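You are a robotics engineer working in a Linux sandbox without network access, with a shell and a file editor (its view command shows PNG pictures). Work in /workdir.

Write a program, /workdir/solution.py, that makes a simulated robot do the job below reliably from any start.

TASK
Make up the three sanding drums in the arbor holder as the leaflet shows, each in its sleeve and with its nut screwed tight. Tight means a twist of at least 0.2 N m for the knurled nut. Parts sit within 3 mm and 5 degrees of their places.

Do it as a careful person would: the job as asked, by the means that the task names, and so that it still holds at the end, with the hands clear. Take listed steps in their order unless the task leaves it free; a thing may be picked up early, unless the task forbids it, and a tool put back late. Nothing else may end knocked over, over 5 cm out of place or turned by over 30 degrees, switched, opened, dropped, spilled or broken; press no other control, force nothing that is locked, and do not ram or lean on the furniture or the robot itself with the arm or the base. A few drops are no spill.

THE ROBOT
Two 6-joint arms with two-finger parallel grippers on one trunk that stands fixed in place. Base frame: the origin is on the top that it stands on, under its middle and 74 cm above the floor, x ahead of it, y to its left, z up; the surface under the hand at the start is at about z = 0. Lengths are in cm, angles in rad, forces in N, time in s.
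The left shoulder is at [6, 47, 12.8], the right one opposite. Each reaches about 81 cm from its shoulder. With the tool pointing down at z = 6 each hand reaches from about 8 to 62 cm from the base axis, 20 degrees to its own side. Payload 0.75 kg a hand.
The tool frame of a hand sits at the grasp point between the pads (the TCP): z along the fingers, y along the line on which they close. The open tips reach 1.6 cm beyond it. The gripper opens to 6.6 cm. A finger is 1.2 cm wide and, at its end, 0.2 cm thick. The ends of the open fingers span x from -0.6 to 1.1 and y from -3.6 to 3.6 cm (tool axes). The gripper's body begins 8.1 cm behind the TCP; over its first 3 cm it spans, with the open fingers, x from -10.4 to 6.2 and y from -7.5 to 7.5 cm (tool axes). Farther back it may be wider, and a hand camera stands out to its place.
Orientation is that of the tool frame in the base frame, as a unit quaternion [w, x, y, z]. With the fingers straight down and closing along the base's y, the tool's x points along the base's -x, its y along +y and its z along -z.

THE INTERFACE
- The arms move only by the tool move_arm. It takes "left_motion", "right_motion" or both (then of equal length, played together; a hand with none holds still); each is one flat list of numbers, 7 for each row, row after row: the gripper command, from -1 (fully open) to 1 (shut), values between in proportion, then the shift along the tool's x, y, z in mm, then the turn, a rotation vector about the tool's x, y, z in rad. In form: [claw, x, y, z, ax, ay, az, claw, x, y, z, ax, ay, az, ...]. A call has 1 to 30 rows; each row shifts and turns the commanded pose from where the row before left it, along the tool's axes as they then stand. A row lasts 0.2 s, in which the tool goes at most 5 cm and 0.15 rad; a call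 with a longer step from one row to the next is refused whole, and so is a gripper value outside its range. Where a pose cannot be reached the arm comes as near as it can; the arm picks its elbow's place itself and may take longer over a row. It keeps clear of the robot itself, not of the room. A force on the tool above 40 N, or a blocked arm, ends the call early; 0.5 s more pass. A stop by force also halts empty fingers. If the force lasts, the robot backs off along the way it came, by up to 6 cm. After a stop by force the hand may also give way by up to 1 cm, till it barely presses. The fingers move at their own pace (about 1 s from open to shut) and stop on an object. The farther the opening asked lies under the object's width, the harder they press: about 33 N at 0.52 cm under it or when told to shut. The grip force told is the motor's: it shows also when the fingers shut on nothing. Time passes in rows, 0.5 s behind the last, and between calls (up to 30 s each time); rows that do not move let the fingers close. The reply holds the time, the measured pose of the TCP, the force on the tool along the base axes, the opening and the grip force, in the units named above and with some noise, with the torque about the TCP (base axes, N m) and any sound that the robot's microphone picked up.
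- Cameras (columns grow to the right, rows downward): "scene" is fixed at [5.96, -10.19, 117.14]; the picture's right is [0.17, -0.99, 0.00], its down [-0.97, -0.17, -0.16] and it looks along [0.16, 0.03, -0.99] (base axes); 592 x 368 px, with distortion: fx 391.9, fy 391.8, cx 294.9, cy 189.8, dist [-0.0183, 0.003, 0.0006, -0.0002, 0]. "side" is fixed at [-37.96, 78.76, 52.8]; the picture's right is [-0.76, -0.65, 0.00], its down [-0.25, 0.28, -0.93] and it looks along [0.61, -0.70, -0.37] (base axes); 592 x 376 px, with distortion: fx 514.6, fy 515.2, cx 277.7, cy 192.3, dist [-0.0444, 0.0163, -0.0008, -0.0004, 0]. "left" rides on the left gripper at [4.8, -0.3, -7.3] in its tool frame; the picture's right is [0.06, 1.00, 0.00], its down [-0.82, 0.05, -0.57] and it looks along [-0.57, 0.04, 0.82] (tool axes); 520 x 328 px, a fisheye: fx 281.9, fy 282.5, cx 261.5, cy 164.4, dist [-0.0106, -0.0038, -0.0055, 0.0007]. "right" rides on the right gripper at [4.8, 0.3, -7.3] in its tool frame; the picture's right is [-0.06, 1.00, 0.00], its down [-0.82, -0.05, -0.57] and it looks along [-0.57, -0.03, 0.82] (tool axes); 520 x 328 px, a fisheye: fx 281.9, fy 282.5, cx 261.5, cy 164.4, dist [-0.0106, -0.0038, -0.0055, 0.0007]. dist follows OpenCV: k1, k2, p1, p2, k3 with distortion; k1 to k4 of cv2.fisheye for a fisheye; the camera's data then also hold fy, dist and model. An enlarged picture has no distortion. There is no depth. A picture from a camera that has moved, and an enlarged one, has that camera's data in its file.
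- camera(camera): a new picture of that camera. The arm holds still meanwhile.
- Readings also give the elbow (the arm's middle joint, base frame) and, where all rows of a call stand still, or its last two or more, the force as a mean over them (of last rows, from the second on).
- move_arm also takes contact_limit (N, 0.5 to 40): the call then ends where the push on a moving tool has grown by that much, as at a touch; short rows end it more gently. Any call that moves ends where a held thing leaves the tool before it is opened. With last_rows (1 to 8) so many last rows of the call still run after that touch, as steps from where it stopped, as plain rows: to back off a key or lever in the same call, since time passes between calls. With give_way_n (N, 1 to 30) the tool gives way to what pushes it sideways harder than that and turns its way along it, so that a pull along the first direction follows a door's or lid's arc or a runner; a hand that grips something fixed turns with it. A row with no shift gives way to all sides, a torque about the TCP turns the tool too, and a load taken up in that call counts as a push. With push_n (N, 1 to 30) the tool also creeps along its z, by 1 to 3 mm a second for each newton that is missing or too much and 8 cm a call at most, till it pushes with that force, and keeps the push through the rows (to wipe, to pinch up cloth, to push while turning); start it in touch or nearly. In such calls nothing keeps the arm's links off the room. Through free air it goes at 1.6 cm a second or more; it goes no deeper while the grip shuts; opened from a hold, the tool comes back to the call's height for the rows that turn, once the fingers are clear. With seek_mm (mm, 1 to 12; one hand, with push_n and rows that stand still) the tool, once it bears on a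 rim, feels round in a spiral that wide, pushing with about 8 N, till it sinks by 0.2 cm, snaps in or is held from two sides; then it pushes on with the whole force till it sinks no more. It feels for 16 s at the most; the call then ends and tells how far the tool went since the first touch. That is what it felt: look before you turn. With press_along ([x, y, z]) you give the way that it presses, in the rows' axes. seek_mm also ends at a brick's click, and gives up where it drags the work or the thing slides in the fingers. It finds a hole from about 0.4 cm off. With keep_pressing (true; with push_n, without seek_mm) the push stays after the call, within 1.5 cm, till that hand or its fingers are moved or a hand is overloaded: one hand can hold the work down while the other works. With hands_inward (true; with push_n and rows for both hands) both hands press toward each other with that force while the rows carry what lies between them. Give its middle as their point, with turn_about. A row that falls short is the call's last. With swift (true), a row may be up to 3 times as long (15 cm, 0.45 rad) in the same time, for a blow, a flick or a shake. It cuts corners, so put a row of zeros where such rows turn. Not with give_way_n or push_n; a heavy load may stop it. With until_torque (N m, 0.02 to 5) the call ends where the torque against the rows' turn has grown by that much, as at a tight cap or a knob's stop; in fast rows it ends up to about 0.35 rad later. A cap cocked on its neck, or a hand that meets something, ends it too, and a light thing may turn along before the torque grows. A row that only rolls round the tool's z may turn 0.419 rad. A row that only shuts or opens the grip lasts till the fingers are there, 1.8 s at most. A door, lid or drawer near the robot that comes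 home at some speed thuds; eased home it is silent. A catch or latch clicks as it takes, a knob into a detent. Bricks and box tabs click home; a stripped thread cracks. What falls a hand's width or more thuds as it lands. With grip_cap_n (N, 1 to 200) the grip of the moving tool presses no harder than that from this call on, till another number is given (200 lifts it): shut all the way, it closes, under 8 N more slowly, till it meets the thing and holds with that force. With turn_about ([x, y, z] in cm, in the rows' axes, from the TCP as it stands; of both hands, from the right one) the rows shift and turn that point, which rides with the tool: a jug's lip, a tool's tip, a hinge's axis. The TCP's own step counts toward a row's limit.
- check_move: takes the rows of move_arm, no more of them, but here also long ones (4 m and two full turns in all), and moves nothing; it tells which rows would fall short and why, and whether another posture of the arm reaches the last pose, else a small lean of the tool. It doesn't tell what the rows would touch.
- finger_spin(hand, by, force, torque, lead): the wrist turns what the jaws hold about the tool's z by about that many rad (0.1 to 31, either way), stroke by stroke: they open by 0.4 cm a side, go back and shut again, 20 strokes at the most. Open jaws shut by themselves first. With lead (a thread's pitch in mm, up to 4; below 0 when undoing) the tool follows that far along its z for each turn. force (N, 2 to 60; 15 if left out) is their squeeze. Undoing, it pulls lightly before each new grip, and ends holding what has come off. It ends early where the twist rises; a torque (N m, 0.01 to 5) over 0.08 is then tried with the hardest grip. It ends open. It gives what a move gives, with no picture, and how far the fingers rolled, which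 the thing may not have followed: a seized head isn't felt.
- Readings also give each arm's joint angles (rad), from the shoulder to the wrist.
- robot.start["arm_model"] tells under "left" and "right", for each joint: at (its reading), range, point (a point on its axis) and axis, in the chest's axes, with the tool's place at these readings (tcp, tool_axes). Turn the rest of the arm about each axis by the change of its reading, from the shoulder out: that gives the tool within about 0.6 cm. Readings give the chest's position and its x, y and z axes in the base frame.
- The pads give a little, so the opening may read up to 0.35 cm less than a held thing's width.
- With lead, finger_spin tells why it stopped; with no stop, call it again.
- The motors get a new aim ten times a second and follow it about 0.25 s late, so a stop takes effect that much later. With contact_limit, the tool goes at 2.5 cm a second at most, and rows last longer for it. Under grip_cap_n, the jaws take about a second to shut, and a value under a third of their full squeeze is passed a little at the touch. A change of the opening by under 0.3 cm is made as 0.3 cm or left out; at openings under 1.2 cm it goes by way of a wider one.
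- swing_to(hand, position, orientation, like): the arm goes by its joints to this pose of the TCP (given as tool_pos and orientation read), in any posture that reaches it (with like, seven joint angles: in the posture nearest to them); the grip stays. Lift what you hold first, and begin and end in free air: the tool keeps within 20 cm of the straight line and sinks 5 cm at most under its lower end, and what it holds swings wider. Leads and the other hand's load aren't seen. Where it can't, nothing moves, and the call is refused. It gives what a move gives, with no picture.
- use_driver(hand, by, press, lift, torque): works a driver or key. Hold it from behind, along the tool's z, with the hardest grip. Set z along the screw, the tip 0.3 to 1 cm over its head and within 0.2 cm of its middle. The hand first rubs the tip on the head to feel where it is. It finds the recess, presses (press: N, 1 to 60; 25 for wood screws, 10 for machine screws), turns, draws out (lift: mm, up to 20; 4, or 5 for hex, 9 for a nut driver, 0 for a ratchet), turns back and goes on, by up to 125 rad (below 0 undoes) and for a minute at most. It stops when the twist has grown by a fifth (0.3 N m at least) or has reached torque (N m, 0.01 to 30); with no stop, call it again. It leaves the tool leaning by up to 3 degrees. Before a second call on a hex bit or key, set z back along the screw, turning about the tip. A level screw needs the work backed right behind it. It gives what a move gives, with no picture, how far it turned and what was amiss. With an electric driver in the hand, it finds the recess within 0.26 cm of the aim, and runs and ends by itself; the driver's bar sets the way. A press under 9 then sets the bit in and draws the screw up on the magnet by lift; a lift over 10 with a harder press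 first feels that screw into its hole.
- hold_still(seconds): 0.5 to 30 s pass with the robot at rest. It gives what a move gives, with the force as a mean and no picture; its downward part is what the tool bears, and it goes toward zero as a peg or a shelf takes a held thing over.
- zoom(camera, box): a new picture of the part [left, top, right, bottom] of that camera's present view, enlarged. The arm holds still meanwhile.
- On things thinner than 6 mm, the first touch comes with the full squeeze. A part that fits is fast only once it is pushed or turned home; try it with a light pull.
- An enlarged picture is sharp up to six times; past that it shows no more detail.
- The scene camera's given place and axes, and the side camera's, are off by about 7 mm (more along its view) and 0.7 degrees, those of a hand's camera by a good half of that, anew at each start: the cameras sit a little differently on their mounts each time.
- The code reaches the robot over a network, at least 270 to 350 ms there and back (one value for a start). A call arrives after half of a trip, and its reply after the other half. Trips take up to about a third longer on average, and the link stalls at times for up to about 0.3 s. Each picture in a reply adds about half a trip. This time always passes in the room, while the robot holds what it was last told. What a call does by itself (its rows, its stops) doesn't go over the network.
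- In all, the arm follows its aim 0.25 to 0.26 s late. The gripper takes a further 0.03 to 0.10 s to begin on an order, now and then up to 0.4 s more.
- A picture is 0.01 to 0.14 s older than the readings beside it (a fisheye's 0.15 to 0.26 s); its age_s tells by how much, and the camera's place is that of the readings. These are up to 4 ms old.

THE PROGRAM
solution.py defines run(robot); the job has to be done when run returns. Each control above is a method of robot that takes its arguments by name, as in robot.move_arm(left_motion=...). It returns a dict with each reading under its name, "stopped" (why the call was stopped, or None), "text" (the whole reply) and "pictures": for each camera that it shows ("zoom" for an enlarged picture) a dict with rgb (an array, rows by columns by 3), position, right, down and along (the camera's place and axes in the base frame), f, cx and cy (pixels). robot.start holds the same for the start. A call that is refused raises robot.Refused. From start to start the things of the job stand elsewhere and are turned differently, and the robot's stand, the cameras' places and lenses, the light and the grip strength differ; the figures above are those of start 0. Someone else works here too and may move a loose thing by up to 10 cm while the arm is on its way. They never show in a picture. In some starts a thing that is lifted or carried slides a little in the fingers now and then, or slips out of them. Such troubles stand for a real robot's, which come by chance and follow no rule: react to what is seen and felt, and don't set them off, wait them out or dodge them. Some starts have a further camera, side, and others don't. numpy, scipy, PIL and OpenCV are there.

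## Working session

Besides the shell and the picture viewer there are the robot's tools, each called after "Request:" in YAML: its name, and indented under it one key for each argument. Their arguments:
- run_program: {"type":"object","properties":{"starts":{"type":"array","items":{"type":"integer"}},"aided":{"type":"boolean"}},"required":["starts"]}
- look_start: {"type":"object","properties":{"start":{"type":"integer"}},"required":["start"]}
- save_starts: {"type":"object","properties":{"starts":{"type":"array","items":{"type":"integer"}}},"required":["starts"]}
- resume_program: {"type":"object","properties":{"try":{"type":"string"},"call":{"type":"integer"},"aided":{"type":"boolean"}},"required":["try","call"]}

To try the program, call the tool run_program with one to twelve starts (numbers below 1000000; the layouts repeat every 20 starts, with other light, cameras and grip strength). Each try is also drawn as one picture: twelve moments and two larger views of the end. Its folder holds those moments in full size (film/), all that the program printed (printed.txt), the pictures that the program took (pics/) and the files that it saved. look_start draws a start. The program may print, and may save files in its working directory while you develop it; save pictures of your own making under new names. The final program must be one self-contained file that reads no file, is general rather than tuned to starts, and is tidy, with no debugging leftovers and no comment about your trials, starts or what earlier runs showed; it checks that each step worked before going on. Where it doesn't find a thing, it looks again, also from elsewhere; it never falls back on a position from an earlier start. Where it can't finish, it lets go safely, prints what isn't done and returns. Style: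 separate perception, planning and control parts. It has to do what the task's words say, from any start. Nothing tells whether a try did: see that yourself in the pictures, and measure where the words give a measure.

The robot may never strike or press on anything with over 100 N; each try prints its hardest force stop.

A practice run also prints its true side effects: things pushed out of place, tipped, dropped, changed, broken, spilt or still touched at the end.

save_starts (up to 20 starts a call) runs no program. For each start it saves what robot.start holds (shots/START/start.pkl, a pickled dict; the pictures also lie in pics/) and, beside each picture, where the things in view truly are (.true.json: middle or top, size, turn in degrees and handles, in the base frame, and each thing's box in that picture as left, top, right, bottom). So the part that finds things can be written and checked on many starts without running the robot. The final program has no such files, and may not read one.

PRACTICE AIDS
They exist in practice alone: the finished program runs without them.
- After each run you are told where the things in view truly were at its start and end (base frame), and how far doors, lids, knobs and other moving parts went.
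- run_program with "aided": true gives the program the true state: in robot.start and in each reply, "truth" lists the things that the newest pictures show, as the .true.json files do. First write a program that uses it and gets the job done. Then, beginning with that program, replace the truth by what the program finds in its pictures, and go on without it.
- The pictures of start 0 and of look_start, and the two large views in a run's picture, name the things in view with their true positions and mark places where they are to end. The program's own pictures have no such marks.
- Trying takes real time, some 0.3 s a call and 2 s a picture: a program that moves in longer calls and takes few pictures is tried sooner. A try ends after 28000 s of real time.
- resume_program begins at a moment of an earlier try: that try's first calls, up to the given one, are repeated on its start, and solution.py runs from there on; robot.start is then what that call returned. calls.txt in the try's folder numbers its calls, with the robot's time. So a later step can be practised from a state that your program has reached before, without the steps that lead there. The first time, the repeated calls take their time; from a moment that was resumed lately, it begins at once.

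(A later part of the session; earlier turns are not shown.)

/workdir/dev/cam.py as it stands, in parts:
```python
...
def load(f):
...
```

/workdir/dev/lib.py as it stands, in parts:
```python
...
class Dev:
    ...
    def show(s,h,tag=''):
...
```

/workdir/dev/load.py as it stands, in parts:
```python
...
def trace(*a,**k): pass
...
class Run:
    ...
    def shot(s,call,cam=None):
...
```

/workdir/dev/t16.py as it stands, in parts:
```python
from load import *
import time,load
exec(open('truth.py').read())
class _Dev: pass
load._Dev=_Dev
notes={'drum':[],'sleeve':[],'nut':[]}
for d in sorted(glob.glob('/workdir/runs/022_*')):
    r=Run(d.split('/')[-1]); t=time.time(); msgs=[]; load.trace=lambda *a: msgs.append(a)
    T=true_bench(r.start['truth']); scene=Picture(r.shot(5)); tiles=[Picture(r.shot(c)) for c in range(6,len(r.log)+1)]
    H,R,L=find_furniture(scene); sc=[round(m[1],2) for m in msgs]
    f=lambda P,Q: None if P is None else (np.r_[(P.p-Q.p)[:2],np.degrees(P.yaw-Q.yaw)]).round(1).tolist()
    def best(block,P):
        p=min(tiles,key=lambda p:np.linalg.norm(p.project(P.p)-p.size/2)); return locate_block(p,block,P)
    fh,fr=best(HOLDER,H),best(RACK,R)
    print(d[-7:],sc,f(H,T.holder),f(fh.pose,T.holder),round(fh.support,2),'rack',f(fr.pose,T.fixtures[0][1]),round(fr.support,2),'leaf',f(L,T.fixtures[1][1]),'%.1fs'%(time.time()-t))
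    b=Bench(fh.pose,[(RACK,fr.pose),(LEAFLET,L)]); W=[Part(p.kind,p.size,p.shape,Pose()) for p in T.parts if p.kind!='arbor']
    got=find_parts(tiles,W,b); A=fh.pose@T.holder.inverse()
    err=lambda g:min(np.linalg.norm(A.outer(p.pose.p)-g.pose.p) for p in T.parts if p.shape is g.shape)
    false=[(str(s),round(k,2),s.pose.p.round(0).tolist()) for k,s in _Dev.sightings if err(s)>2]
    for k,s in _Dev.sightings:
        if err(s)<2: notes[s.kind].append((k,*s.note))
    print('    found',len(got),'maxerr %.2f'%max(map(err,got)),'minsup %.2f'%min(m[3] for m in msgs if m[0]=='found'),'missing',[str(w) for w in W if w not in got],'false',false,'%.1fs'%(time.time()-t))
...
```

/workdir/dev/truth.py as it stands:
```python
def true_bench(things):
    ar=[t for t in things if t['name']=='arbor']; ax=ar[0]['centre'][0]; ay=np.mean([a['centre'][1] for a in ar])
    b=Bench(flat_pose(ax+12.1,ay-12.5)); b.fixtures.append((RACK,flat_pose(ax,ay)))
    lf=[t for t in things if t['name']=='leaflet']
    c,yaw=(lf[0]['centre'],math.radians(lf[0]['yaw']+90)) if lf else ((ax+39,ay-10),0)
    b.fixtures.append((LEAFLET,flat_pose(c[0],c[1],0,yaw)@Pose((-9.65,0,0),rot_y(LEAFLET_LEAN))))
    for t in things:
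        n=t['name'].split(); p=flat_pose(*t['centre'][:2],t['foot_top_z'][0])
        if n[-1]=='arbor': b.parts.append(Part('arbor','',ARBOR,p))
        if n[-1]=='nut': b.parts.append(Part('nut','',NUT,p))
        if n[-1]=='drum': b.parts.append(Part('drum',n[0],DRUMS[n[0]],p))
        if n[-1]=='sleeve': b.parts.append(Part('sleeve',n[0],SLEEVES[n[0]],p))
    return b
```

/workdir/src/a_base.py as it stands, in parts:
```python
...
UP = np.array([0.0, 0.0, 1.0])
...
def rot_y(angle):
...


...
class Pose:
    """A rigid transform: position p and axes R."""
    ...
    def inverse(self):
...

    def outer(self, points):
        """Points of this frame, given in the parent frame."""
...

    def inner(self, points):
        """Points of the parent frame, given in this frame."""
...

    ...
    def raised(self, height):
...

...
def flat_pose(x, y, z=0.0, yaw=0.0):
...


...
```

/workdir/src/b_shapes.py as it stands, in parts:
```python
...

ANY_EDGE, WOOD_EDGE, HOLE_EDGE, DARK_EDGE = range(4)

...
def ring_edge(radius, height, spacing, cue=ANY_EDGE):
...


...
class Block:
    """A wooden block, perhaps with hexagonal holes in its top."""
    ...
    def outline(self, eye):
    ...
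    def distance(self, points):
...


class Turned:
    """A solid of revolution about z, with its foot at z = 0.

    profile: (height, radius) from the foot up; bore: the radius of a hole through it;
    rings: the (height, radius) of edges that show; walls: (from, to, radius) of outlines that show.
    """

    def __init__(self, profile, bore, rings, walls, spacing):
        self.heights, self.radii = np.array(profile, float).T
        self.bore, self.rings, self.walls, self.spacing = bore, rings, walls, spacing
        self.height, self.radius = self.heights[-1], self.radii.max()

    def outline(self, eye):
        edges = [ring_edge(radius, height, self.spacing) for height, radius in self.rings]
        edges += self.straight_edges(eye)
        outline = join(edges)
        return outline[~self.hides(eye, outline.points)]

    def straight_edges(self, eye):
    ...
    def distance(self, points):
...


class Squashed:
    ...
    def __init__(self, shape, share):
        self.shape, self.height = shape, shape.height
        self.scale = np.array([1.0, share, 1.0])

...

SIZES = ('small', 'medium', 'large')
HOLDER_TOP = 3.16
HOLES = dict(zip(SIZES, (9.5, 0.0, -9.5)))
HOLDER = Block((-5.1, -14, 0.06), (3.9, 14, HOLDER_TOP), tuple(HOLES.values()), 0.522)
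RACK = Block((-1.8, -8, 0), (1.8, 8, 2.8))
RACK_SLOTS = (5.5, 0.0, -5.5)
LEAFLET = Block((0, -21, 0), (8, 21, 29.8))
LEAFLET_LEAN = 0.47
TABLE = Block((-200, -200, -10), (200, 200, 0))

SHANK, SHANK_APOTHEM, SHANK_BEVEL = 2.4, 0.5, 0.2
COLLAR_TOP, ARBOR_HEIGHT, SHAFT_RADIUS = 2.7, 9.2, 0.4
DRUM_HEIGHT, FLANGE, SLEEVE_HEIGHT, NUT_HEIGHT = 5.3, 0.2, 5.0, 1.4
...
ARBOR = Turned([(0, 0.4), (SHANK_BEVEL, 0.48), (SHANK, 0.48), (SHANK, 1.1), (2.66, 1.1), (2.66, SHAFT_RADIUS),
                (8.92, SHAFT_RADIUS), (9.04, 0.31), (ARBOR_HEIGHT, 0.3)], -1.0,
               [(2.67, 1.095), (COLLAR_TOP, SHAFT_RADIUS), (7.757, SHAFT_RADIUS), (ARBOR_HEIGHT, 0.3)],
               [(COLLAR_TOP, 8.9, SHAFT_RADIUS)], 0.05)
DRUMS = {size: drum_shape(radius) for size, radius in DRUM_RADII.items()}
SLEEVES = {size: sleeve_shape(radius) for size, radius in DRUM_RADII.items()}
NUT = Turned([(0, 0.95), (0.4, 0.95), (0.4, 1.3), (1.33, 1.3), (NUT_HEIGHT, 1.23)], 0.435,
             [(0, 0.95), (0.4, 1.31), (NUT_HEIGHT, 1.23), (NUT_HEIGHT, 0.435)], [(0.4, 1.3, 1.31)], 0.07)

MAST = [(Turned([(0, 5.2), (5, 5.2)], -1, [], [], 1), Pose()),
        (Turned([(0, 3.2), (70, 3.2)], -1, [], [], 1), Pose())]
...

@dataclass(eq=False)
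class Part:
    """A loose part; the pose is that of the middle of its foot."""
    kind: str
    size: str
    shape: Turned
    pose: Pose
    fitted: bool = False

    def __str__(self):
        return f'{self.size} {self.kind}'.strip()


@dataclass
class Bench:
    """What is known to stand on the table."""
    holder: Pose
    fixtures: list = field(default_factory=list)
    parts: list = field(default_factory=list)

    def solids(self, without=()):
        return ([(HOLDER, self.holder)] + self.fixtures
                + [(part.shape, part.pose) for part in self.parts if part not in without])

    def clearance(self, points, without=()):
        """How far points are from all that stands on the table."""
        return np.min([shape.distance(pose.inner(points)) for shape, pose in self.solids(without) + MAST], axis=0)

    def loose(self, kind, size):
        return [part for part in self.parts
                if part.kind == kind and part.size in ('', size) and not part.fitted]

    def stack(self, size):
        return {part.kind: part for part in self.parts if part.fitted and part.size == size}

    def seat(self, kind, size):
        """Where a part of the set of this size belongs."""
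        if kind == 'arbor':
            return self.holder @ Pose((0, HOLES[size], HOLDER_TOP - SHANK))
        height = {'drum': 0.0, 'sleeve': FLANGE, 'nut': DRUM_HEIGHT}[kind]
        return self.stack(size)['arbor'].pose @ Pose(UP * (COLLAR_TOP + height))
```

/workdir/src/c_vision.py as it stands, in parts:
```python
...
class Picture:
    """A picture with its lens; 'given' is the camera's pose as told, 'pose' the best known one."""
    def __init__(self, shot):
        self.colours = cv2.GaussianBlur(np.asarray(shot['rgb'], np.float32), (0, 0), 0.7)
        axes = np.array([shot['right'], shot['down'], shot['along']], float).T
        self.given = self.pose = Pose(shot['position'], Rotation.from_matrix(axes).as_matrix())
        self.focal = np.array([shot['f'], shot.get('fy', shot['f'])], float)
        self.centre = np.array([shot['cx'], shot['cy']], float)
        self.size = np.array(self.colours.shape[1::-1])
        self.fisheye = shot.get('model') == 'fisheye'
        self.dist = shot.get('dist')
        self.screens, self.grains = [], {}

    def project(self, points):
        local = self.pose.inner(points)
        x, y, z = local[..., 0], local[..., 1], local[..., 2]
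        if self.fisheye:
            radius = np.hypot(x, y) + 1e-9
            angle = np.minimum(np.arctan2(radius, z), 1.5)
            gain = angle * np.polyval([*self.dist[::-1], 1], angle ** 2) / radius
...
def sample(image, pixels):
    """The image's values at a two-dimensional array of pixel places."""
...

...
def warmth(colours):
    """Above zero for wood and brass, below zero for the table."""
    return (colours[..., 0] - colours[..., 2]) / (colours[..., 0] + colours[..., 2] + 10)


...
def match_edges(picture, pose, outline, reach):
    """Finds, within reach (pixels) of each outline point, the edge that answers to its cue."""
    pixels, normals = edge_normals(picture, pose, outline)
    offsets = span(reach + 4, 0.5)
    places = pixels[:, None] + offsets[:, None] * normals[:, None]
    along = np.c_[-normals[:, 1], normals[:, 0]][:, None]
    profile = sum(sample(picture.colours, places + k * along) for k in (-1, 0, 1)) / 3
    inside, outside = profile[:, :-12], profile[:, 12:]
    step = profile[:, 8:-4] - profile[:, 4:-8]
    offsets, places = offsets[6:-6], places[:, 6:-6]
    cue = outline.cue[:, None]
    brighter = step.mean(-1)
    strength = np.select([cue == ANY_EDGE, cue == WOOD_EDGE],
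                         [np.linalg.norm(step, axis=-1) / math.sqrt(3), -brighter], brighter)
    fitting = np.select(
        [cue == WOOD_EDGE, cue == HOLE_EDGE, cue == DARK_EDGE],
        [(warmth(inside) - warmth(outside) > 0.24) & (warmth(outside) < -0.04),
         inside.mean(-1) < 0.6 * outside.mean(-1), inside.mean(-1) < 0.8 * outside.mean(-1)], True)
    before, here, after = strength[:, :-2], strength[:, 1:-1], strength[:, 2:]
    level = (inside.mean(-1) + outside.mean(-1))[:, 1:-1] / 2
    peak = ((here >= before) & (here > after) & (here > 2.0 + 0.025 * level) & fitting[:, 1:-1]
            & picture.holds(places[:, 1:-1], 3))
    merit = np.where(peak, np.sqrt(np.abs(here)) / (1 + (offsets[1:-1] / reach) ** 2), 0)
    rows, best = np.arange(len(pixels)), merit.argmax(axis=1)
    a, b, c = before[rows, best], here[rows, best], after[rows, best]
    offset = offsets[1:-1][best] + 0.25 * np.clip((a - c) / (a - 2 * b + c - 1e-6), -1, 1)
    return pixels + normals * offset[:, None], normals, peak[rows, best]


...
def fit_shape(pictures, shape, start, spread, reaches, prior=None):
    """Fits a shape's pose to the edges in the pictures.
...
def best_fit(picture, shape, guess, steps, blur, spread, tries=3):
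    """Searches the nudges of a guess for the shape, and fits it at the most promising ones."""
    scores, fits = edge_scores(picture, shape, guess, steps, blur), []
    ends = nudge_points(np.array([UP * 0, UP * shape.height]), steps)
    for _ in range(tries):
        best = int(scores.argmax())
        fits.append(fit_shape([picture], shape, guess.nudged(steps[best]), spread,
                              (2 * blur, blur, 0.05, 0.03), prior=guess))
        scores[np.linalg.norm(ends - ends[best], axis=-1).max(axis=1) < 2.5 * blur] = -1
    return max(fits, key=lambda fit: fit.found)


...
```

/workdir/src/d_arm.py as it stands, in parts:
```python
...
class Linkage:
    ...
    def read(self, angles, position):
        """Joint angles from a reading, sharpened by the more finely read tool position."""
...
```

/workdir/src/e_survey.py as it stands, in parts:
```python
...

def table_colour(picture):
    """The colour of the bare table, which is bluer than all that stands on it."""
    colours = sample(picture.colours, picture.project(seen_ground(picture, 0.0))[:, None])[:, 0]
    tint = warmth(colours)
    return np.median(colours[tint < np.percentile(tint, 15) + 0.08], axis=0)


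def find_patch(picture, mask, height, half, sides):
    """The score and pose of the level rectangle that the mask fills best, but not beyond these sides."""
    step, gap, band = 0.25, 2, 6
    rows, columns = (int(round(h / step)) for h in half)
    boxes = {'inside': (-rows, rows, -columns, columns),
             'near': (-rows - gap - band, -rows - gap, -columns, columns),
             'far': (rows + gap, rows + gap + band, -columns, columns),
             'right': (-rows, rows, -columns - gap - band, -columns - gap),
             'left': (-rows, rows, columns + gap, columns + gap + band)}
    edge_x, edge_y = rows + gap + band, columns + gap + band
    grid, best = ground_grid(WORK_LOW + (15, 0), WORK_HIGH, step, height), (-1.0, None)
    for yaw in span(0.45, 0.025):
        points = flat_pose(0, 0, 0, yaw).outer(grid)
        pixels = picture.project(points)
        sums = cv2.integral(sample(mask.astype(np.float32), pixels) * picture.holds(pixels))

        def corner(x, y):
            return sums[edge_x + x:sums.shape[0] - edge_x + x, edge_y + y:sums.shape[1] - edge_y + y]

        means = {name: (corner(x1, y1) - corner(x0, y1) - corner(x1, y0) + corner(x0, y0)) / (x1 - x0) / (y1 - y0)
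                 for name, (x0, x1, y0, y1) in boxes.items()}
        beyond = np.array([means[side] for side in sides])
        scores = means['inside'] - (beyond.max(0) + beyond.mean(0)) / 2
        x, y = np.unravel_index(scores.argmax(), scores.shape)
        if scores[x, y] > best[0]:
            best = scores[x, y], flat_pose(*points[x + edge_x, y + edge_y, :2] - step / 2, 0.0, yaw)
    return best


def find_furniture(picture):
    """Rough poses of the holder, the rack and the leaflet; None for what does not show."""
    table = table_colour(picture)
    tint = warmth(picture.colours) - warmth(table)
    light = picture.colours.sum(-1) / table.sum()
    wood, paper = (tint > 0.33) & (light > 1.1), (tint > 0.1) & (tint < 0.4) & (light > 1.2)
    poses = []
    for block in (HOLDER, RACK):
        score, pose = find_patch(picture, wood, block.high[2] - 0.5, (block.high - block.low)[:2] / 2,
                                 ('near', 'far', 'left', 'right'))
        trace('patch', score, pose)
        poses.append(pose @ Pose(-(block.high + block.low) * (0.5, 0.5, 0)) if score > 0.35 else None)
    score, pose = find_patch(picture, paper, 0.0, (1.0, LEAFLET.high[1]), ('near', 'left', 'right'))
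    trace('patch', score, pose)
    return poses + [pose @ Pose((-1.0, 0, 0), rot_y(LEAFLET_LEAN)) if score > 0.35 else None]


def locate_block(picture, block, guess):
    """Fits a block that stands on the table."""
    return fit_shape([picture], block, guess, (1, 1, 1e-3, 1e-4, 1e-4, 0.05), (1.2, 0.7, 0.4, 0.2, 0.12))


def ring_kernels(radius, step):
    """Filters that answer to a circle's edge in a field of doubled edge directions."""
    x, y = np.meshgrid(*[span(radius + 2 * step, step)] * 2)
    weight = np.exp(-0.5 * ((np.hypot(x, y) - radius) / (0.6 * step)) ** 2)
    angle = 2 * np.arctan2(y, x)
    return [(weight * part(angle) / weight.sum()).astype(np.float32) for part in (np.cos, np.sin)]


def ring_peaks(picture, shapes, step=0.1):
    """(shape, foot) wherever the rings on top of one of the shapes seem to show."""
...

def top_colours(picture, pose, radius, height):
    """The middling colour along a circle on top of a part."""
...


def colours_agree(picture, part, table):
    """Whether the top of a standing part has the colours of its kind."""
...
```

View /tmp/a.png

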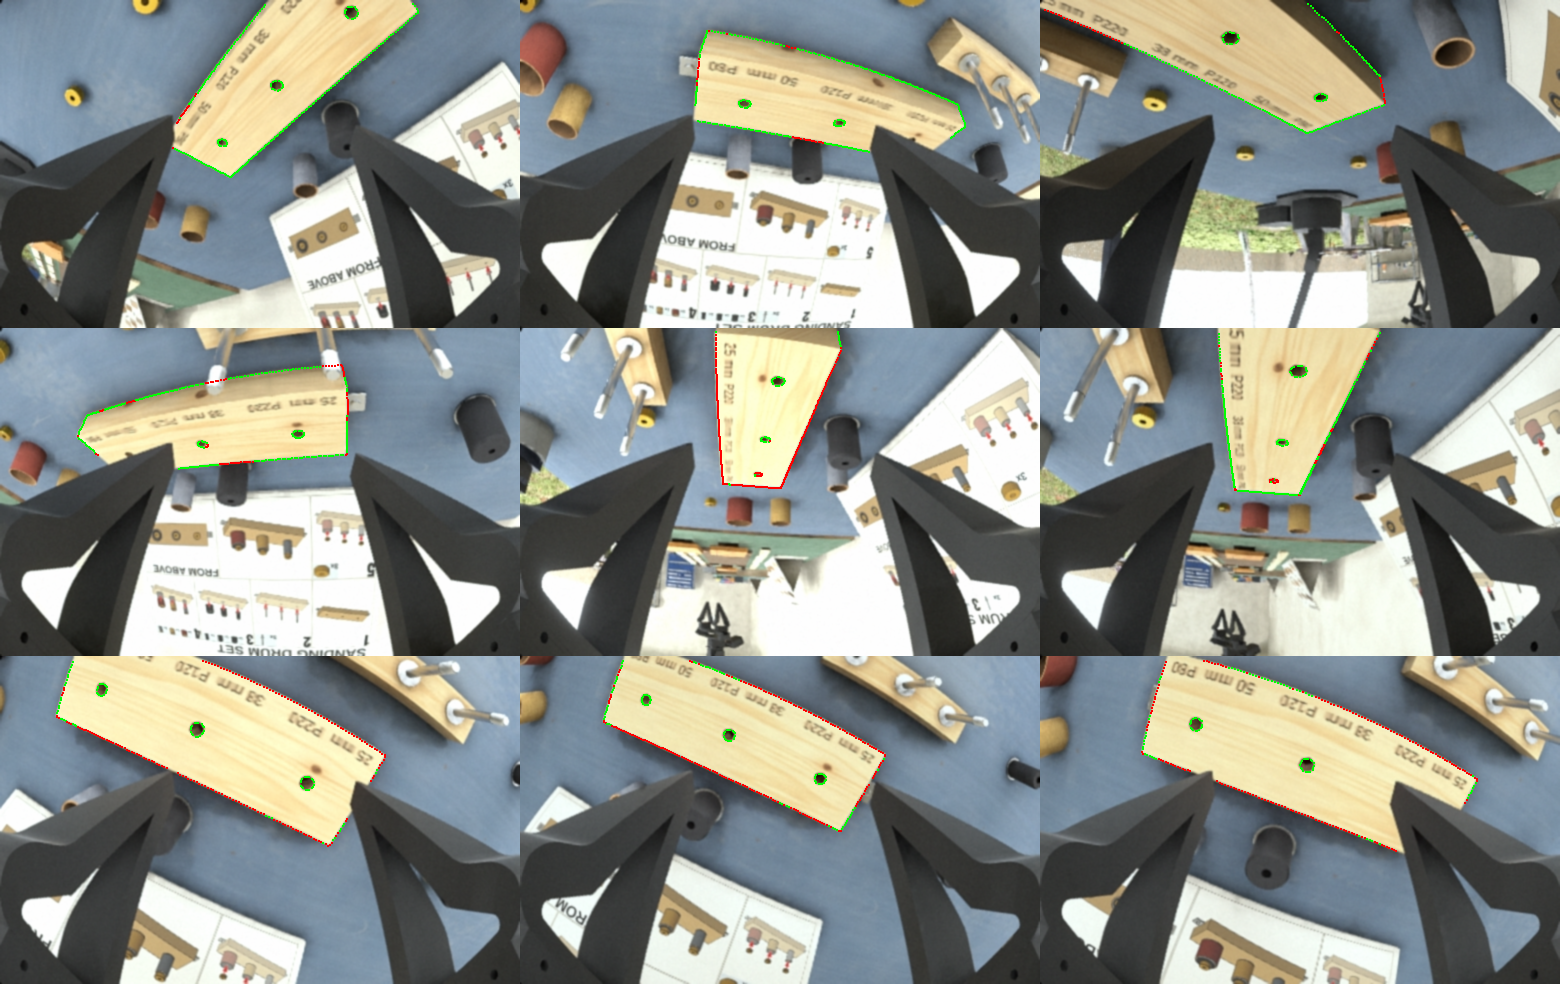

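```bash
cd /workdir && python3 - <<'E'
s=open('src/c_vision.py').read()
s=s.replace('''        self.screens, self.grains = [], {}
''','''        self.screens, self.grains = [], {}
        colours = self.colours[::4, ::4].reshape(-1, 3)
        self.table = np.median(colours[warmth(colours) < np.percentile(warmth(colours), 6) + 0.06], axis=0)

    def tint(self, colours):
        """How much warmer colours are than the table, which is the bluest thing in view."""
        return warmth(colours) - warmth(self.table)
''')
s=s.replace('''        [(warmth(inside) - warmth(outside) > 0.24) & (warmth(outside) < -0.04),
         inside.mean(-1) < 0.6 * outside.mean(-1), inside.mean(-1) < 0.8 * outside.mean(-1)], True)''','''        [(picture.tint(inside) > 0.17) & (picture.tint(outside) < 0.1) & (warmth(inside) > warmth(outside) + 0.13),
         inside.mean(-1) < 0.6 * outside.mean(-1)], True)''')
s=s.replace("[cue == WOOD_EDGE, cue == HOLE_EDGE, cue == DARK_EDGE]","[cue == WOOD_EDGE, cue == HOLE_EDGE]")
s=s.replace('''    """Above zero for wood and brass, below zero for the table."""''','''    """How much redder than blue colours are."""''')
s=s.replace('''                              (2 * blur, blur, 0.05, 0.03), prior=guess))''','''                              np.maximum((2 * blur, blur, 0.05, 0.03), shape.roughness), prior=guess))''')
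open('src/c_vision.py','w').write(s)
s=open('src/b_shapes.py').read()
s=s.replace("ANY_EDGE, WOOD_EDGE, HOLE_EDGE, DARK_EDGE = range(4)","ANY_EDGE, WOOD_EDGE, HOLE_EDGE = range(3)")
s=s.replace('''    rings: the (height, radius) of edges that show; walls: (from, to, radius) of outlines that show.
    """

    def __init__(self, profile, bore, rings, walls, spacing):
        self.heights, self.radii = np.array(profile, float).T
        self.bore, self.rings, self.walls, self.spacing = bore, rings, walls, spacing
''','''    rings: the (height, radius) of edges that show; walls: (from, to, radius) of outlines that show;
    roughness: how wavy its edges are.
    """

    def __init__(self, profile, bore=-1.0, rings=(), walls=(), spacing=0.1, roughness=0.0):
        self.heights, self.radii = np.array(profile, float).T
        self.bore, self.rings, self.walls = bore, rings, walls
        self.spacing, self.roughness = spacing, roughness
''')
s=s.replace("self.shape, self.height = shape, shape.height","self.shape, self.height, self.roughness = shape, shape.height, shape.roughness")
s=s.replace("[(0.4, 1.3, 1.31)], 0.07)","[(0.4, 1.3, 1.31)], 0.07, 0.08)")
s=s.replace(", -1, [], [], 1)",")")
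open('src/b_shapes.py','w').write(s)
s=open('src/e_survey.py').read()
a=s.index('def table_colour'); b=s.index('def find_patch')
s=s[:a]+s[b:]
a=s.index('def find_furniture'); b=s.index('def ring_kernels')
s=s[:a]+'''def find_furniture(picture):
    """Rough poses of the holder, the rack and the leaflet; None for what does not show."""
    tint, light = picture.tint(picture.colours), picture.colours.sum(-1) / picture.table.sum()
    wood, paper = (tint > 0.2) & (light > 0.9), (tint > 0.06) & (light > 1.25)
    width = int(2.6 * picture.focal[0] / picture.pose.p[2]) | 1
    closed = cv2.morphologyEx(np.uint8(wood), cv2.MORPH_CLOSE, np.ones((width, width)))
    poses = []
    for block, mask in ((HOLDER, wood), (RACK, closed)):
        score, pose = find_patch(picture, mask, block.high[2] - 0.5, (block.high - block.low)[:2] / 2,
                                 ('near', 'far', 'left', 'right'))
        trace('patch', score, pose)
        poses.append(pose @ Pose(-(block.high + block.low) * (0.5, 0.5, 0)) if score > 0.45 else None)
    score, pose = find_patch(picture, paper, 0.0, (1.0, LEAFLET.high[1]), ('near', 'left', 'right'))
    trace('patch', score, pose)
    return poses + [pose @ Pose((-1.3, 0, 0), rot_y(LEAFLET_LEAN)) if score > 0.45 else None]


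def locate_block(picture, block, guess, height_doubt):
    """Fits a block that stands on the table."""
    return fit_shape([picture], block, guess, (1, 1, height_doubt, 1e-4, 1e-4, 0.05), (1.2, 0.7, 0.4, 0.2, 0.12))


'''+s[b:]
a=s.index('def top_colours'); 
s=s[:a]+'''def colours_agree(picture, part):
    """Whether the top of a standing part has the colours of its kind."""
    def circle(radius):
        pixels = picture.project(part.pose.outer(ring_edge(radius, part.shape.height, 0.2).points))
        return np.median(sample(picture.colours, pixels[:, None])[:, 0], axis=0)

    rim = max(picture.tint(circle(radius)) for radius in part.shape.radius - np.arange(0.1, 0.45, 0.1))
    middle, face = circle(0.2), circle(0.8)
    part.note = (rim, picture.tint(face), face.sum() / picture.table.sum(), middle.sum() / face.sum())
    if part.kind == 'drum':
        return rim < 0.3 and picture.tint(face) > 0.05 and middle.sum() < 0.85 * face.sum()
    if part.kind == 'nut':
        return picture.tint(face) > 0.35 and middle.sum() < 0.85 * face.sum()
    return rim > 0.2 and circle(part.shape.bore - 0.3).sum() < circle(part.shape.bore + 0.1).sum()


def find_parts(pictures, wanted, bench):
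    """Looks for the wanted parts where nothing else is known to stand; gives a pose to those found."""
    sightings, kinds = [], {part.shape: part for part in wanted}
    for picture in pictures:
        for shape, foot in ring_peaks(picture, list(kinds)):
            if bench.clearance(foot + UP * 0.7, wanted) < shape.radius - 0.6:
                continue
            seen = replace(kinds[shape], pose=Pose(foot))
            if colours_agree(picture, seen):
                fit = fit_shape([picture], shape, seen.pose, (0.3, 0.3, 0.1, 1e-3, 1e-3, 1e-4), (0.25, 0.15, 0.1))
                whole = len(shape.outline(fit.pose.inner(picture.pose.p)).cue)
                sightings.append((fit.found / max(fit.expected, 0.85 * whole), replace(seen, pose=fit.pose)))
                sightings[-1][1].note = seen.note
    found = []
    for support, seen in sorted(sightings, key=lambda sighting: -sighting[0]):
        takers = [part for part in wanted if part.shape is seen.shape and part not in found]
        apart = all(np.linalg.norm(seen.pose.p - part.pose.p) > seen.shape.radius + part.shape.radius - 0.5
                    for part in found)
        if support > 0.55 and takers and apart:
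            takers[0].pose = seen.pose
            found.append(takers[0])
            trace('found', seen, seen.pose.p, support, np.array(seen.note))
    _Dev.sightings = sightings
    return found
'''
open('src/e_survey.py','w').write(s)
s=open('dev/t16.py').read()
s=s.replace("round(m[1],2) for","round(float(m[1]),2) for").replace("def best(block,P):","def best(block,P,hd):").replace("locate_block(p,block,P)","locate_block(p,block,P,hd)")
s=s.replace("fh,fr=best(HOLDER,H),best(RACK,R)","""fh=best(HOLDER,H,2.0); dz=fh.pose.p[2]; fh.pose=fh.pose.raised(-dz)
    for p in tiles+[scene]: p.pose=p.given.raised(-dz)
    H,R,L=find_furniture(scene); fr=best(RACK,R,.01); sc.append(round(float(dz),2))""").replace("if err(s)>2]","if err(s)>2 and k>.5]")
open('dev/t16.py','w').write(s)
E
cd dev; python3 t16.py
```

```text
start22 [0.95, 1.0, 0.97, -0.1] [-0.1, 0.4, -0.0] [-0.1, 0.5, 0.0] 0.91 rack [-0.1, 0.5, 0.1] 1.0 leaf [0.2, 0.2, -1.4] 2.6s
    found 9 maxerr 0.14 minsup 0.73 missing [] false [] 12.7s
start23 [0.98, 1.0, 0.96, 0.38] [-0.1, -0.1, -0.0] [-0.1, -0.2, 0.3] 0.94 rack [-0.2, -0.2, 0.3] 1.0 leaf [-0.0, -0.0, 0.7] 2.2s
    found 9 maxerr 0.12 minsup 0.71 missing [] false [('nut', 0.51, [31.0, -12.0, -0.0]), ('nut', 0.59, [53.0, 7.0, 0.0]), ('small sleeve', 0.51, [8.0, -20.0, -0.0]), ('nut', 0.56, [31.0, -12.0, -0.0]), ('medium sleeve', 0.52, [22.0, -28.0, -0.0])] 12.1s
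start26 [0.98, 1.0, 1.0, -1.52] [0.0, -0.4, 1.4] [0.3, -0.5, 1.0] 0.91 rack [0.1, -0.6, 0.9] 0.9 leaf [0.6, -0.2, 0.4] 2.4s
    found 9 maxerr 0.14 minsup 0.78 missing [] false [('medium drum', 0.51, [6.0, 6.0, -0.0]), ('medium sleeve', 0.51, [13.0, -27.0, -0.0]), ('medium sleeve', 0.5, [13.0, -27.0, 0.0])] 11.9s
start27 [0.94, 0.98, 0.78, 1.53] [-0.6, -0.4, -0.0] [-0.4, -0.4, 0.3] 0.67 rack [-0.5, -0.4, 0.3] 0.79 leaf [-0.6, -0.5, 0.2] 2.3s
    found 9 maxerr 0.08 minsup 0.76 missing [] false [('nut', 0.62, [35.0, -32.0, 0.0]), ('nut', 0.57, [35.0, -32.0, -0.0]), ('nut', 0.68, [35.0, -32.0, 0.0])] 13.2s
start28 [0.89, 0.98, 0.95, 0.81] [-1.0, 0.2, -1.4] [-0.8, 0.0, -0.5] 0.93 rack [-0.7, 0.1, -0.5] 0.91 leaf [-0.5, 0.3, 0.1] 2.4s
    found 9 maxerr 0.16 minsup 0.78 missing [] false [('nut', 0.69, [69.0, 17.0, 0.0]), ('nut', 0.61, [26.0, -10.0, 0.0]), ('nut', 0.59, [26.0, -10.0, 0.0]), ('nut', 0.57, [26.0, -10.0, -0.0]), ('nut', 0.58, [25.0, -11.0, 0.0]), ('small sleeve', 0.5, [45.0, -40.0, 0.0]), ('small sleeve', 0.55, [47.0, -22.0, 0.0]), ('nut', 0.55, [26.0, -10.0, 0.0]), ('medium sleeve', 0.52, [45.0, -41.0, 0.0])] 12.5s
start30 [0.9, 0.99, 0.94, 0.75] [0.6, -0.4, -0.0] [0.9, -0.5, 0.1] 0.93 rack [0.9, -0.5, 0.0] 0.93 leaf [1.2, -0.3, 0.0] 2.2s
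    found 9 maxerr 0.12 minsup 0.75 missing [] false [('medium sleeve', 0.52, [29.0, -26.0, 0.0])] 11.1s
start31 [0.95, 0.98, 0.99, -0.15] [0.4, 1.1, -0.0] [0.6, 1.2, -0.3] 0.93 rack [0.7, 1.2, -0.3] 0.99 leaf [1.0, 1.0, -1.0] 2.3s
    found 9 maxerr 0.10 minsup 0.69 missing [] false [('nut', 0.52, [67.0, 9.0, 0.0]), ('nut', 0.52, [67.0, 9.0, 0.0]), ('medium sleeve', 0.51, [13.0, -14.0, -0.0]), ('medium sleeve', 0.52, [13.0, -14.0, 0.0]), ('nut', 0.62, [-9.0, -58.0, -0.0]), ('nut', 0.59, [-11.0, -58.0, -0.0]), ('medium sleeve', 0.53, [13.0, -14.0, -0.0]), ('nut', 0.68, [-9.0, -58.0, -0.0]), ('medium sleeve', 0.54, [13.0, -14.0, -0.0]), ('medium sleeve', 0.58, [-10.0, -13.0, -0.0])] 11.1s
start32 [0.89, 0.96, 0.97, 0.57] [-1.5, -0.3, -1.4] [-1.2, -0.3, -0.8] 0.91 rack [-1.0, -0.1, -0.8] 0.86 leaf [-1.0, -0.3, -0.9] 2.2s
    found 9 maxerr 0.13 minsup 0.69 missing [] false [('nut', 0.64, [59.0, 9.0, 0.0]), ('medium sleeve', 0.52, [36.0, -33.0, 0.0]), ('medium sleeve', 0.54, [36.0, -33.0, 0.0]), ('medium sleeve', 0.51, [36.0, -34.0, 0.0]), ('small sleeve', 0.51, [24.0, -31.0, 0.0]), ('small sleeve', 0.5, [37.0, -32.0, 0.0])] 8.7s
start33 [0.96, 1.0, 0.97, -0.26] [-0.6, -0.1, -0.0] [-0.5, -0.0, 0.0] 0.93 rack [-0.5, -0.1, 0.1] 0.93 leaf [-0.3, -0.6, -0.1] 2.3s
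    found 9 maxerr 0.09 minsup 0.72 missing [] false [('medium drum', 0.5, [20.0, 24.0, -0.0]), ('medium sleeve', 0.51, [39.0, -27.0, 0.0]), ('nut', 0.67, [-10.0, -35.0, -0.0]), ('medium sleeve', 0.51, [39.0, -27.0, -0.0]), ('nut', 0.52, [-10.0, 2.0, 0.0]), ('small sleeve', 0.52, [-9.0, 10.0, 0.0])] 11.5s
start34 [0.97, 1.0, 0.96, 0.01] [2.4, 0.4, -0.0] [2.6, 0.2, -0.2] 0.93 rack [2.6, 0.2, -0.2] 0.97 leaf [2.9, 1.5, 4.3] 2.1s
    found 9 maxerr 0.17 minsup 0.79 missing [] false [('nut', 0.54, [59.0, 20.0, -0.0]), ('medium drum', 0.53, [9.0, -20.0, -0.0]), ('nut', 0.58, [59.0, 20.0, 0.0]), ('small sleeve', 0.51, [41.0, 1.0, 0.0]), ('nut', 0.54, [59.0, 20.0, -0.0])] 12.4s
start35 [0.93, 1.0, 0.98, 0.14] [0.5, -1.1, -1.4] [0.8, -1.3, -0.8] 0.93 rack [0.9, -1.1, -0.9] 0.94 leaf [1.2, -1.3, -0.6] 2.1s
    found 9 maxerr 0.16 minsup 0.74 missing [] false [('nut', 0.71, [57.0, 9.0, 0.0]), ('small sleeve', 0.53, [34.0, -35.0, -0.0]), ('nut', 0.55, [18.0, -31.0, 0.0])] 12.8s
start36 [0.89, 0.99, 0.82, 1.75] [0.6, 1.4, -0.0] [0.6, 1.5, -0.1] 0.9 rack [0.6, 1.5, -0.0] 0.99 leaf [1.1, 1.2, -0.7] 2.1s
    found 9 maxerr 39.43 minsup 0.69 missing [] false [('nut', 0.69, [65.0, 10.0, 0.0]), ('nut', 0.66, [65.0, 10.0, 0.0]), ('small sleeve', 0.51, [21.0, -29.0, -0.0]), ('small sleeve', 0.51, [10.0, -28.0, 0.0]), ('small sleeve', 0.55, [21.0, -29.0, 0.0]), ('medium sleeve', 0.51, [10.0, -28.0, 0.0]), ('small sleeve', 0.61, [21.0, -29.0, 0.0]), ('small sleeve', 0.65, [22.0, -29.0, 0.0])] 10.3s
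drum [0.29 0.06 0.11 0.44 0.04] [0.87 0.13 0.14 0.59 0.37]
sleeve [0.22 0.38 0.03 0.05 0.05] [0.99 0.65 0.49 0.52 1.67]
nut [0.39 0.67 0.67 0.72 0.06] [0.9  0.77 0.77 1.44 0.42]
```

```bash
cd /workdir && python3 - <<'E'
s=open('src/e_survey.py').read()
a=s.index('def colours_agree'); 
s=s[:a]+'''def colours_agree(picture, part):
    """Whether a standing part has the colours of its kind on top, and the table round it."""
    def circle(radius, height=part.shape.height):
        pixels = picture.project(part.pose.outer(ring_edge(radius, height, 0.2).points))
        return sample(picture.colours, pixels[:, None])[:, 0]

    def shade(radius):
        return np.median(circle(radius).sum(-1)) / picture.table.sum()

    def tint(radius):
        return np.median(picture.tint(circle(radius)))

    if np.mean(picture.tint(circle(part.shape.radius + 0.8, 0.0)) < 0.07) < 0.25:
        return False
    rim = max(tint(radius) for radius in part.shape.radius - np.arange(0.1, 0.45, 0.1))
    if part.kind == 'drum':
        return rim < 0.25 and tint(0.8) > 0.05 and shade(0.2) < 0.7 * shade(0.8) and shade(0.8) < 1.0
    if part.kind == 'nut':
        return tint(0.8) > 0.4 and shade(0.8) > 0.55 and shade(0.2) < 0.85 * shade(0.8)
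    return rim > 0.25 and shade(part.shape.bore - 0.3) < shade(part.shape.bore + 0.1)


def find_standing(pictures, bench):
    """Looks for the missing parts where nothing else is known to be, and notes those that it finds."""
    sightings, kinds = [], {part.shape: part for part in bench.missing() if part.kind != 'arbor'}
    for picture in pictures:
        for shape, foot in ring_peaks(picture, list(kinds)):
            if bench.clearance(foot + UP * 0.7) > shape.radius - 0.6 and colours_agree(
                    picture, replace(kinds[shape], pose=Pose(foot))):
                fit = fit_shape([picture], shape, Pose(foot), (0.3, 0.3, 0.1, 1e-3, 1e-3, 1e-4),
                                (0.25, 0.15, 0.1 + shape.roughness))
                whole = len(shape.outline(fit.pose.inner(picture.pose.p)).cue)
                sightings.append((fit.found / max(fit.expected, 0.85 * whole), shape, fit.pose))
    for support, shape, pose in sorted(sightings, key=lambda sighting: -sighting[0]):
        takers = [part for part in bench.missing() if part.shape is shape]
        if support > 0.6 and takers and bench.clearance(pose.p + UP * 0.7) > shape.radius - 0.6:
            takers[0].pose = pose
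            trace('found', takers[0], pose.p, support)
    _Dev.sightings = sightings
'''
open('src/e_survey.py','w').write(s)

s=open('src/b_shapes.py').read()
a=s.index('@dataclass(eq=False)')
s=s[:a]+'''@dataclass(eq=False)
class Part:
    """A part of the sets; the pose is that of the middle of its foot, or None while it is missing."""
    kind: str
    size: str
    shape: Turned
    pose: Pose = None
    fitted: bool = False
    mishaps: list = field(default_factory=list)

    def __str__(self):
        return f'{self.size} {self.kind}'.strip()


class Bench:
    """What is known to stand on the table."""

    def __init__(self):
        self.furniture = {}
        self.parts = [part for size in SIZES for part in (
            Part('arbor', '', ARBOR), Part('drum', size, DRUMS[size]),
            Part('sleeve', size, SLEEVES[size]), Part('nut', '', NUT))]

    @property
    def holder(self):
        return self.furniture[HOLDER]

    def missing(self):
        return [part for part in self.parts if part.pose is None]

    def solids(self, without=()):
        return (MAST + list(self.furniture.items())
                + [(part.shape, part.pose) for part in self.parts if part.pose and part not in without])

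    def clearance(self, points, without=()):
        """How far points are from all that stands on the table."""
        return np.min([shape.distance(pose.inner(points)) for shape, pose in self.solids(without)], axis=0)

    def loose(self, kind, size):
        return [part for part in self.parts
                if part.kind == kind and part.size in ('', size) and not part.fitted]

    def stack(self, size):
        return {part.kind: part for part in self.parts if part.fitted and part.size == size}

    def seat(self, kind, size):
        """Where a part of the set of this size belongs."""
        if kind == 'arbor':
            return self.holder @ Pose((0, HOLES[size], HOLDER_TOP - SHANK))
        height = {'drum': 0.0, 'sleeve': FLANGE, 'nut': DRUM_HEIGHT}[kind]
        return self.stack(size)['arbor'].pose @ Pose(UP * (COLLAR_TOP + height))
'''
s=s.replace("TABLE = Block((-200, -200, -10), (200, 200, 0))\n","")
s=s.replace("RACK_SLOTS = (5.5, 0.0, -5.5)","RACK_SLOTS = [Pose((0, y, 0.4)) for y in (5.5, 0.0, -5.5)]")
s=s.replace("SIZES = ('small', 'medium', 'large')","KINDS = ('arbor', 'drum', 'sleeve', 'nut')\nSIZES = ('small', 'medium', 'large')")
open('src/b_shapes.py','w').write(s)

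open('dev/truth.py','w').write('''def true_bench(things):
    ar=[t for t in things if t['name']=='arbor']; ax=ar[0]['centre'][0]; ay=np.mean([a['centre'][1] for a in ar])
    b=Bench(); b.furniture={HOLDER:flat_pose(ax+12.1,ay-12.5),RACK:flat_pose(ax,ay)}
    lf=[t for t in things if t['name']=='leaflet']
    c,yaw=(lf[0]['centre'],math.radians(lf[0]['yaw']+90)) if lf else ((ax+39,ay-10),0)
    b.furniture[LEAFLET]=flat_pose(c[0],c[1],0,yaw)@Pose((-9.65,0,0),rot_y(LEAFLET_LEAN))
    for t in things:
        n=t['name'].split(); p=flat_pose(*t['centre'][:2],t['foot_top_z'][0])
        for part in b.missing():
            if part.kind==n[-1] and part.size in('',n[0]): part.pose=p; break
    return b
''')
open('dev/t16.py','w').write('''from load import *
import time,load
exec(open('truth.py').read())
class _Dev: pass
load._Dev=_Dev
for d in sorted(glob.glob('/workdir/runs/022_*')):
    r=Run(d.split('/')[-1]); t=time.time(); msgs=[]; load.trace=lambda *a: msgs.append(a)
    T=true_bench(r.start['truth']); scene=Picture(r.shot(5)); tiles=[Picture(r.shot(c)) for c in range(6,len(r.log)+1)]
    H,R,L=find_furniture(scene)
    def best(block,P,hd):
        p=min(tiles,key=lambda p:np.linalg.norm(p.project(P.p)-p.size/2)); return locate_block(p,block,P,hd)
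    fh=best(HOLDER,H,2.0); dz=fh.pose.p[2]; fh.pose=fh.pose.raised(-dz)
    for p in tiles+[scene]: p.pose=p.given.raised(-dz)
    H,R,L=find_furniture(scene); fr=best(RACK,R,.01)
    b=Bench(); b.furniture={HOLDER:fh.pose,RACK:fr.pose,LEAFLET:L}
    for p,s in zip(b.loose('arbor',''),RACK_SLOTS): p.pose=fr.pose@s
    find_standing(tiles,b); A=fh.pose@T.holder.inverse()
    err=lambda sh,P:min(np.linalg.norm(A.outer(p.pose.p)-P.p) for p in T.parts if p.shape is sh)
    false=[(s.radius,s.height,round(k,2),P.p.round(0).tolist()) for k,s,P in _Dev.sightings if err(s,P)>2 and k>.53]
    print(d[-7:],'maxerr %.2f'%max(err(p.shape,p.pose) for p in b.parts if p.pose),'minsup %.2f'%min(m[3] for m in msgs if m[0]=='found'),'missing',[str(w) for w in b.missing()],'false',[tuple(map(str,f)) for f in false],'%.1fs'%(time.time()-t))
''')
E
cd dev; python3 t16.py
```

```text
start22 maxerr 0.14 minsup 0.73 missing [] false [] 10.8s
start23 maxerr 0.12 minsup 0.71 missing [] false [] 10.3s
start26 maxerr 0.14 minsup 0.78 missing [] false [] 10.7s
start27 maxerr 0.08 minsup 0.76 missing [] false [] 10.5s
start28 maxerr 0.16 minsup 0.78 missing [] false [('1.4969999999999999', '5.0', '0.55', '[47.0, -22.0, 0.0]')] 10.2s
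start30 maxerr 0.12 minsup 0.75 missing [] false [] 9.4s
start31 maxerr 0.10 minsup 0.69 missing [] false [('1.4969999999999999', '5.0', '0.56', '[-8.0, 21.0, -0.0]'), ('2.147', '5.0', '0.54', '[13.0, -14.0, -0.0]')] 9.1s
start32 maxerr 0.13 minsup 0.69 missing [] false [('2.147', '5.0', '0.54', '[36.0, -33.0, 0.0]')] 7.2s
start33 maxerr 0.09 minsup 0.72 missing [] false [] 9.6s
start34 maxerr 0.17 minsup 0.79 missing [] false [('2.145', '5.3', '0.53', '[9.0, -20.0, -0.0]')] 10.4s
start35 maxerr 0.16 minsup 0.74 missing [] false [] 10.5s
start36 maxerr 0.24 minsup 0.66 missing [] false [('1.4969999999999999', '5.0', '0.55', '[21.0, -29.0, 0.0]'), ('1.4969999999999999', '5.0', '0.61', '[21.0, -29.0, 0.0]'), ('1.4969999999999999', '5.0', '0.65', '[22.0, -29.0, 0.0]')] 9.3s
```

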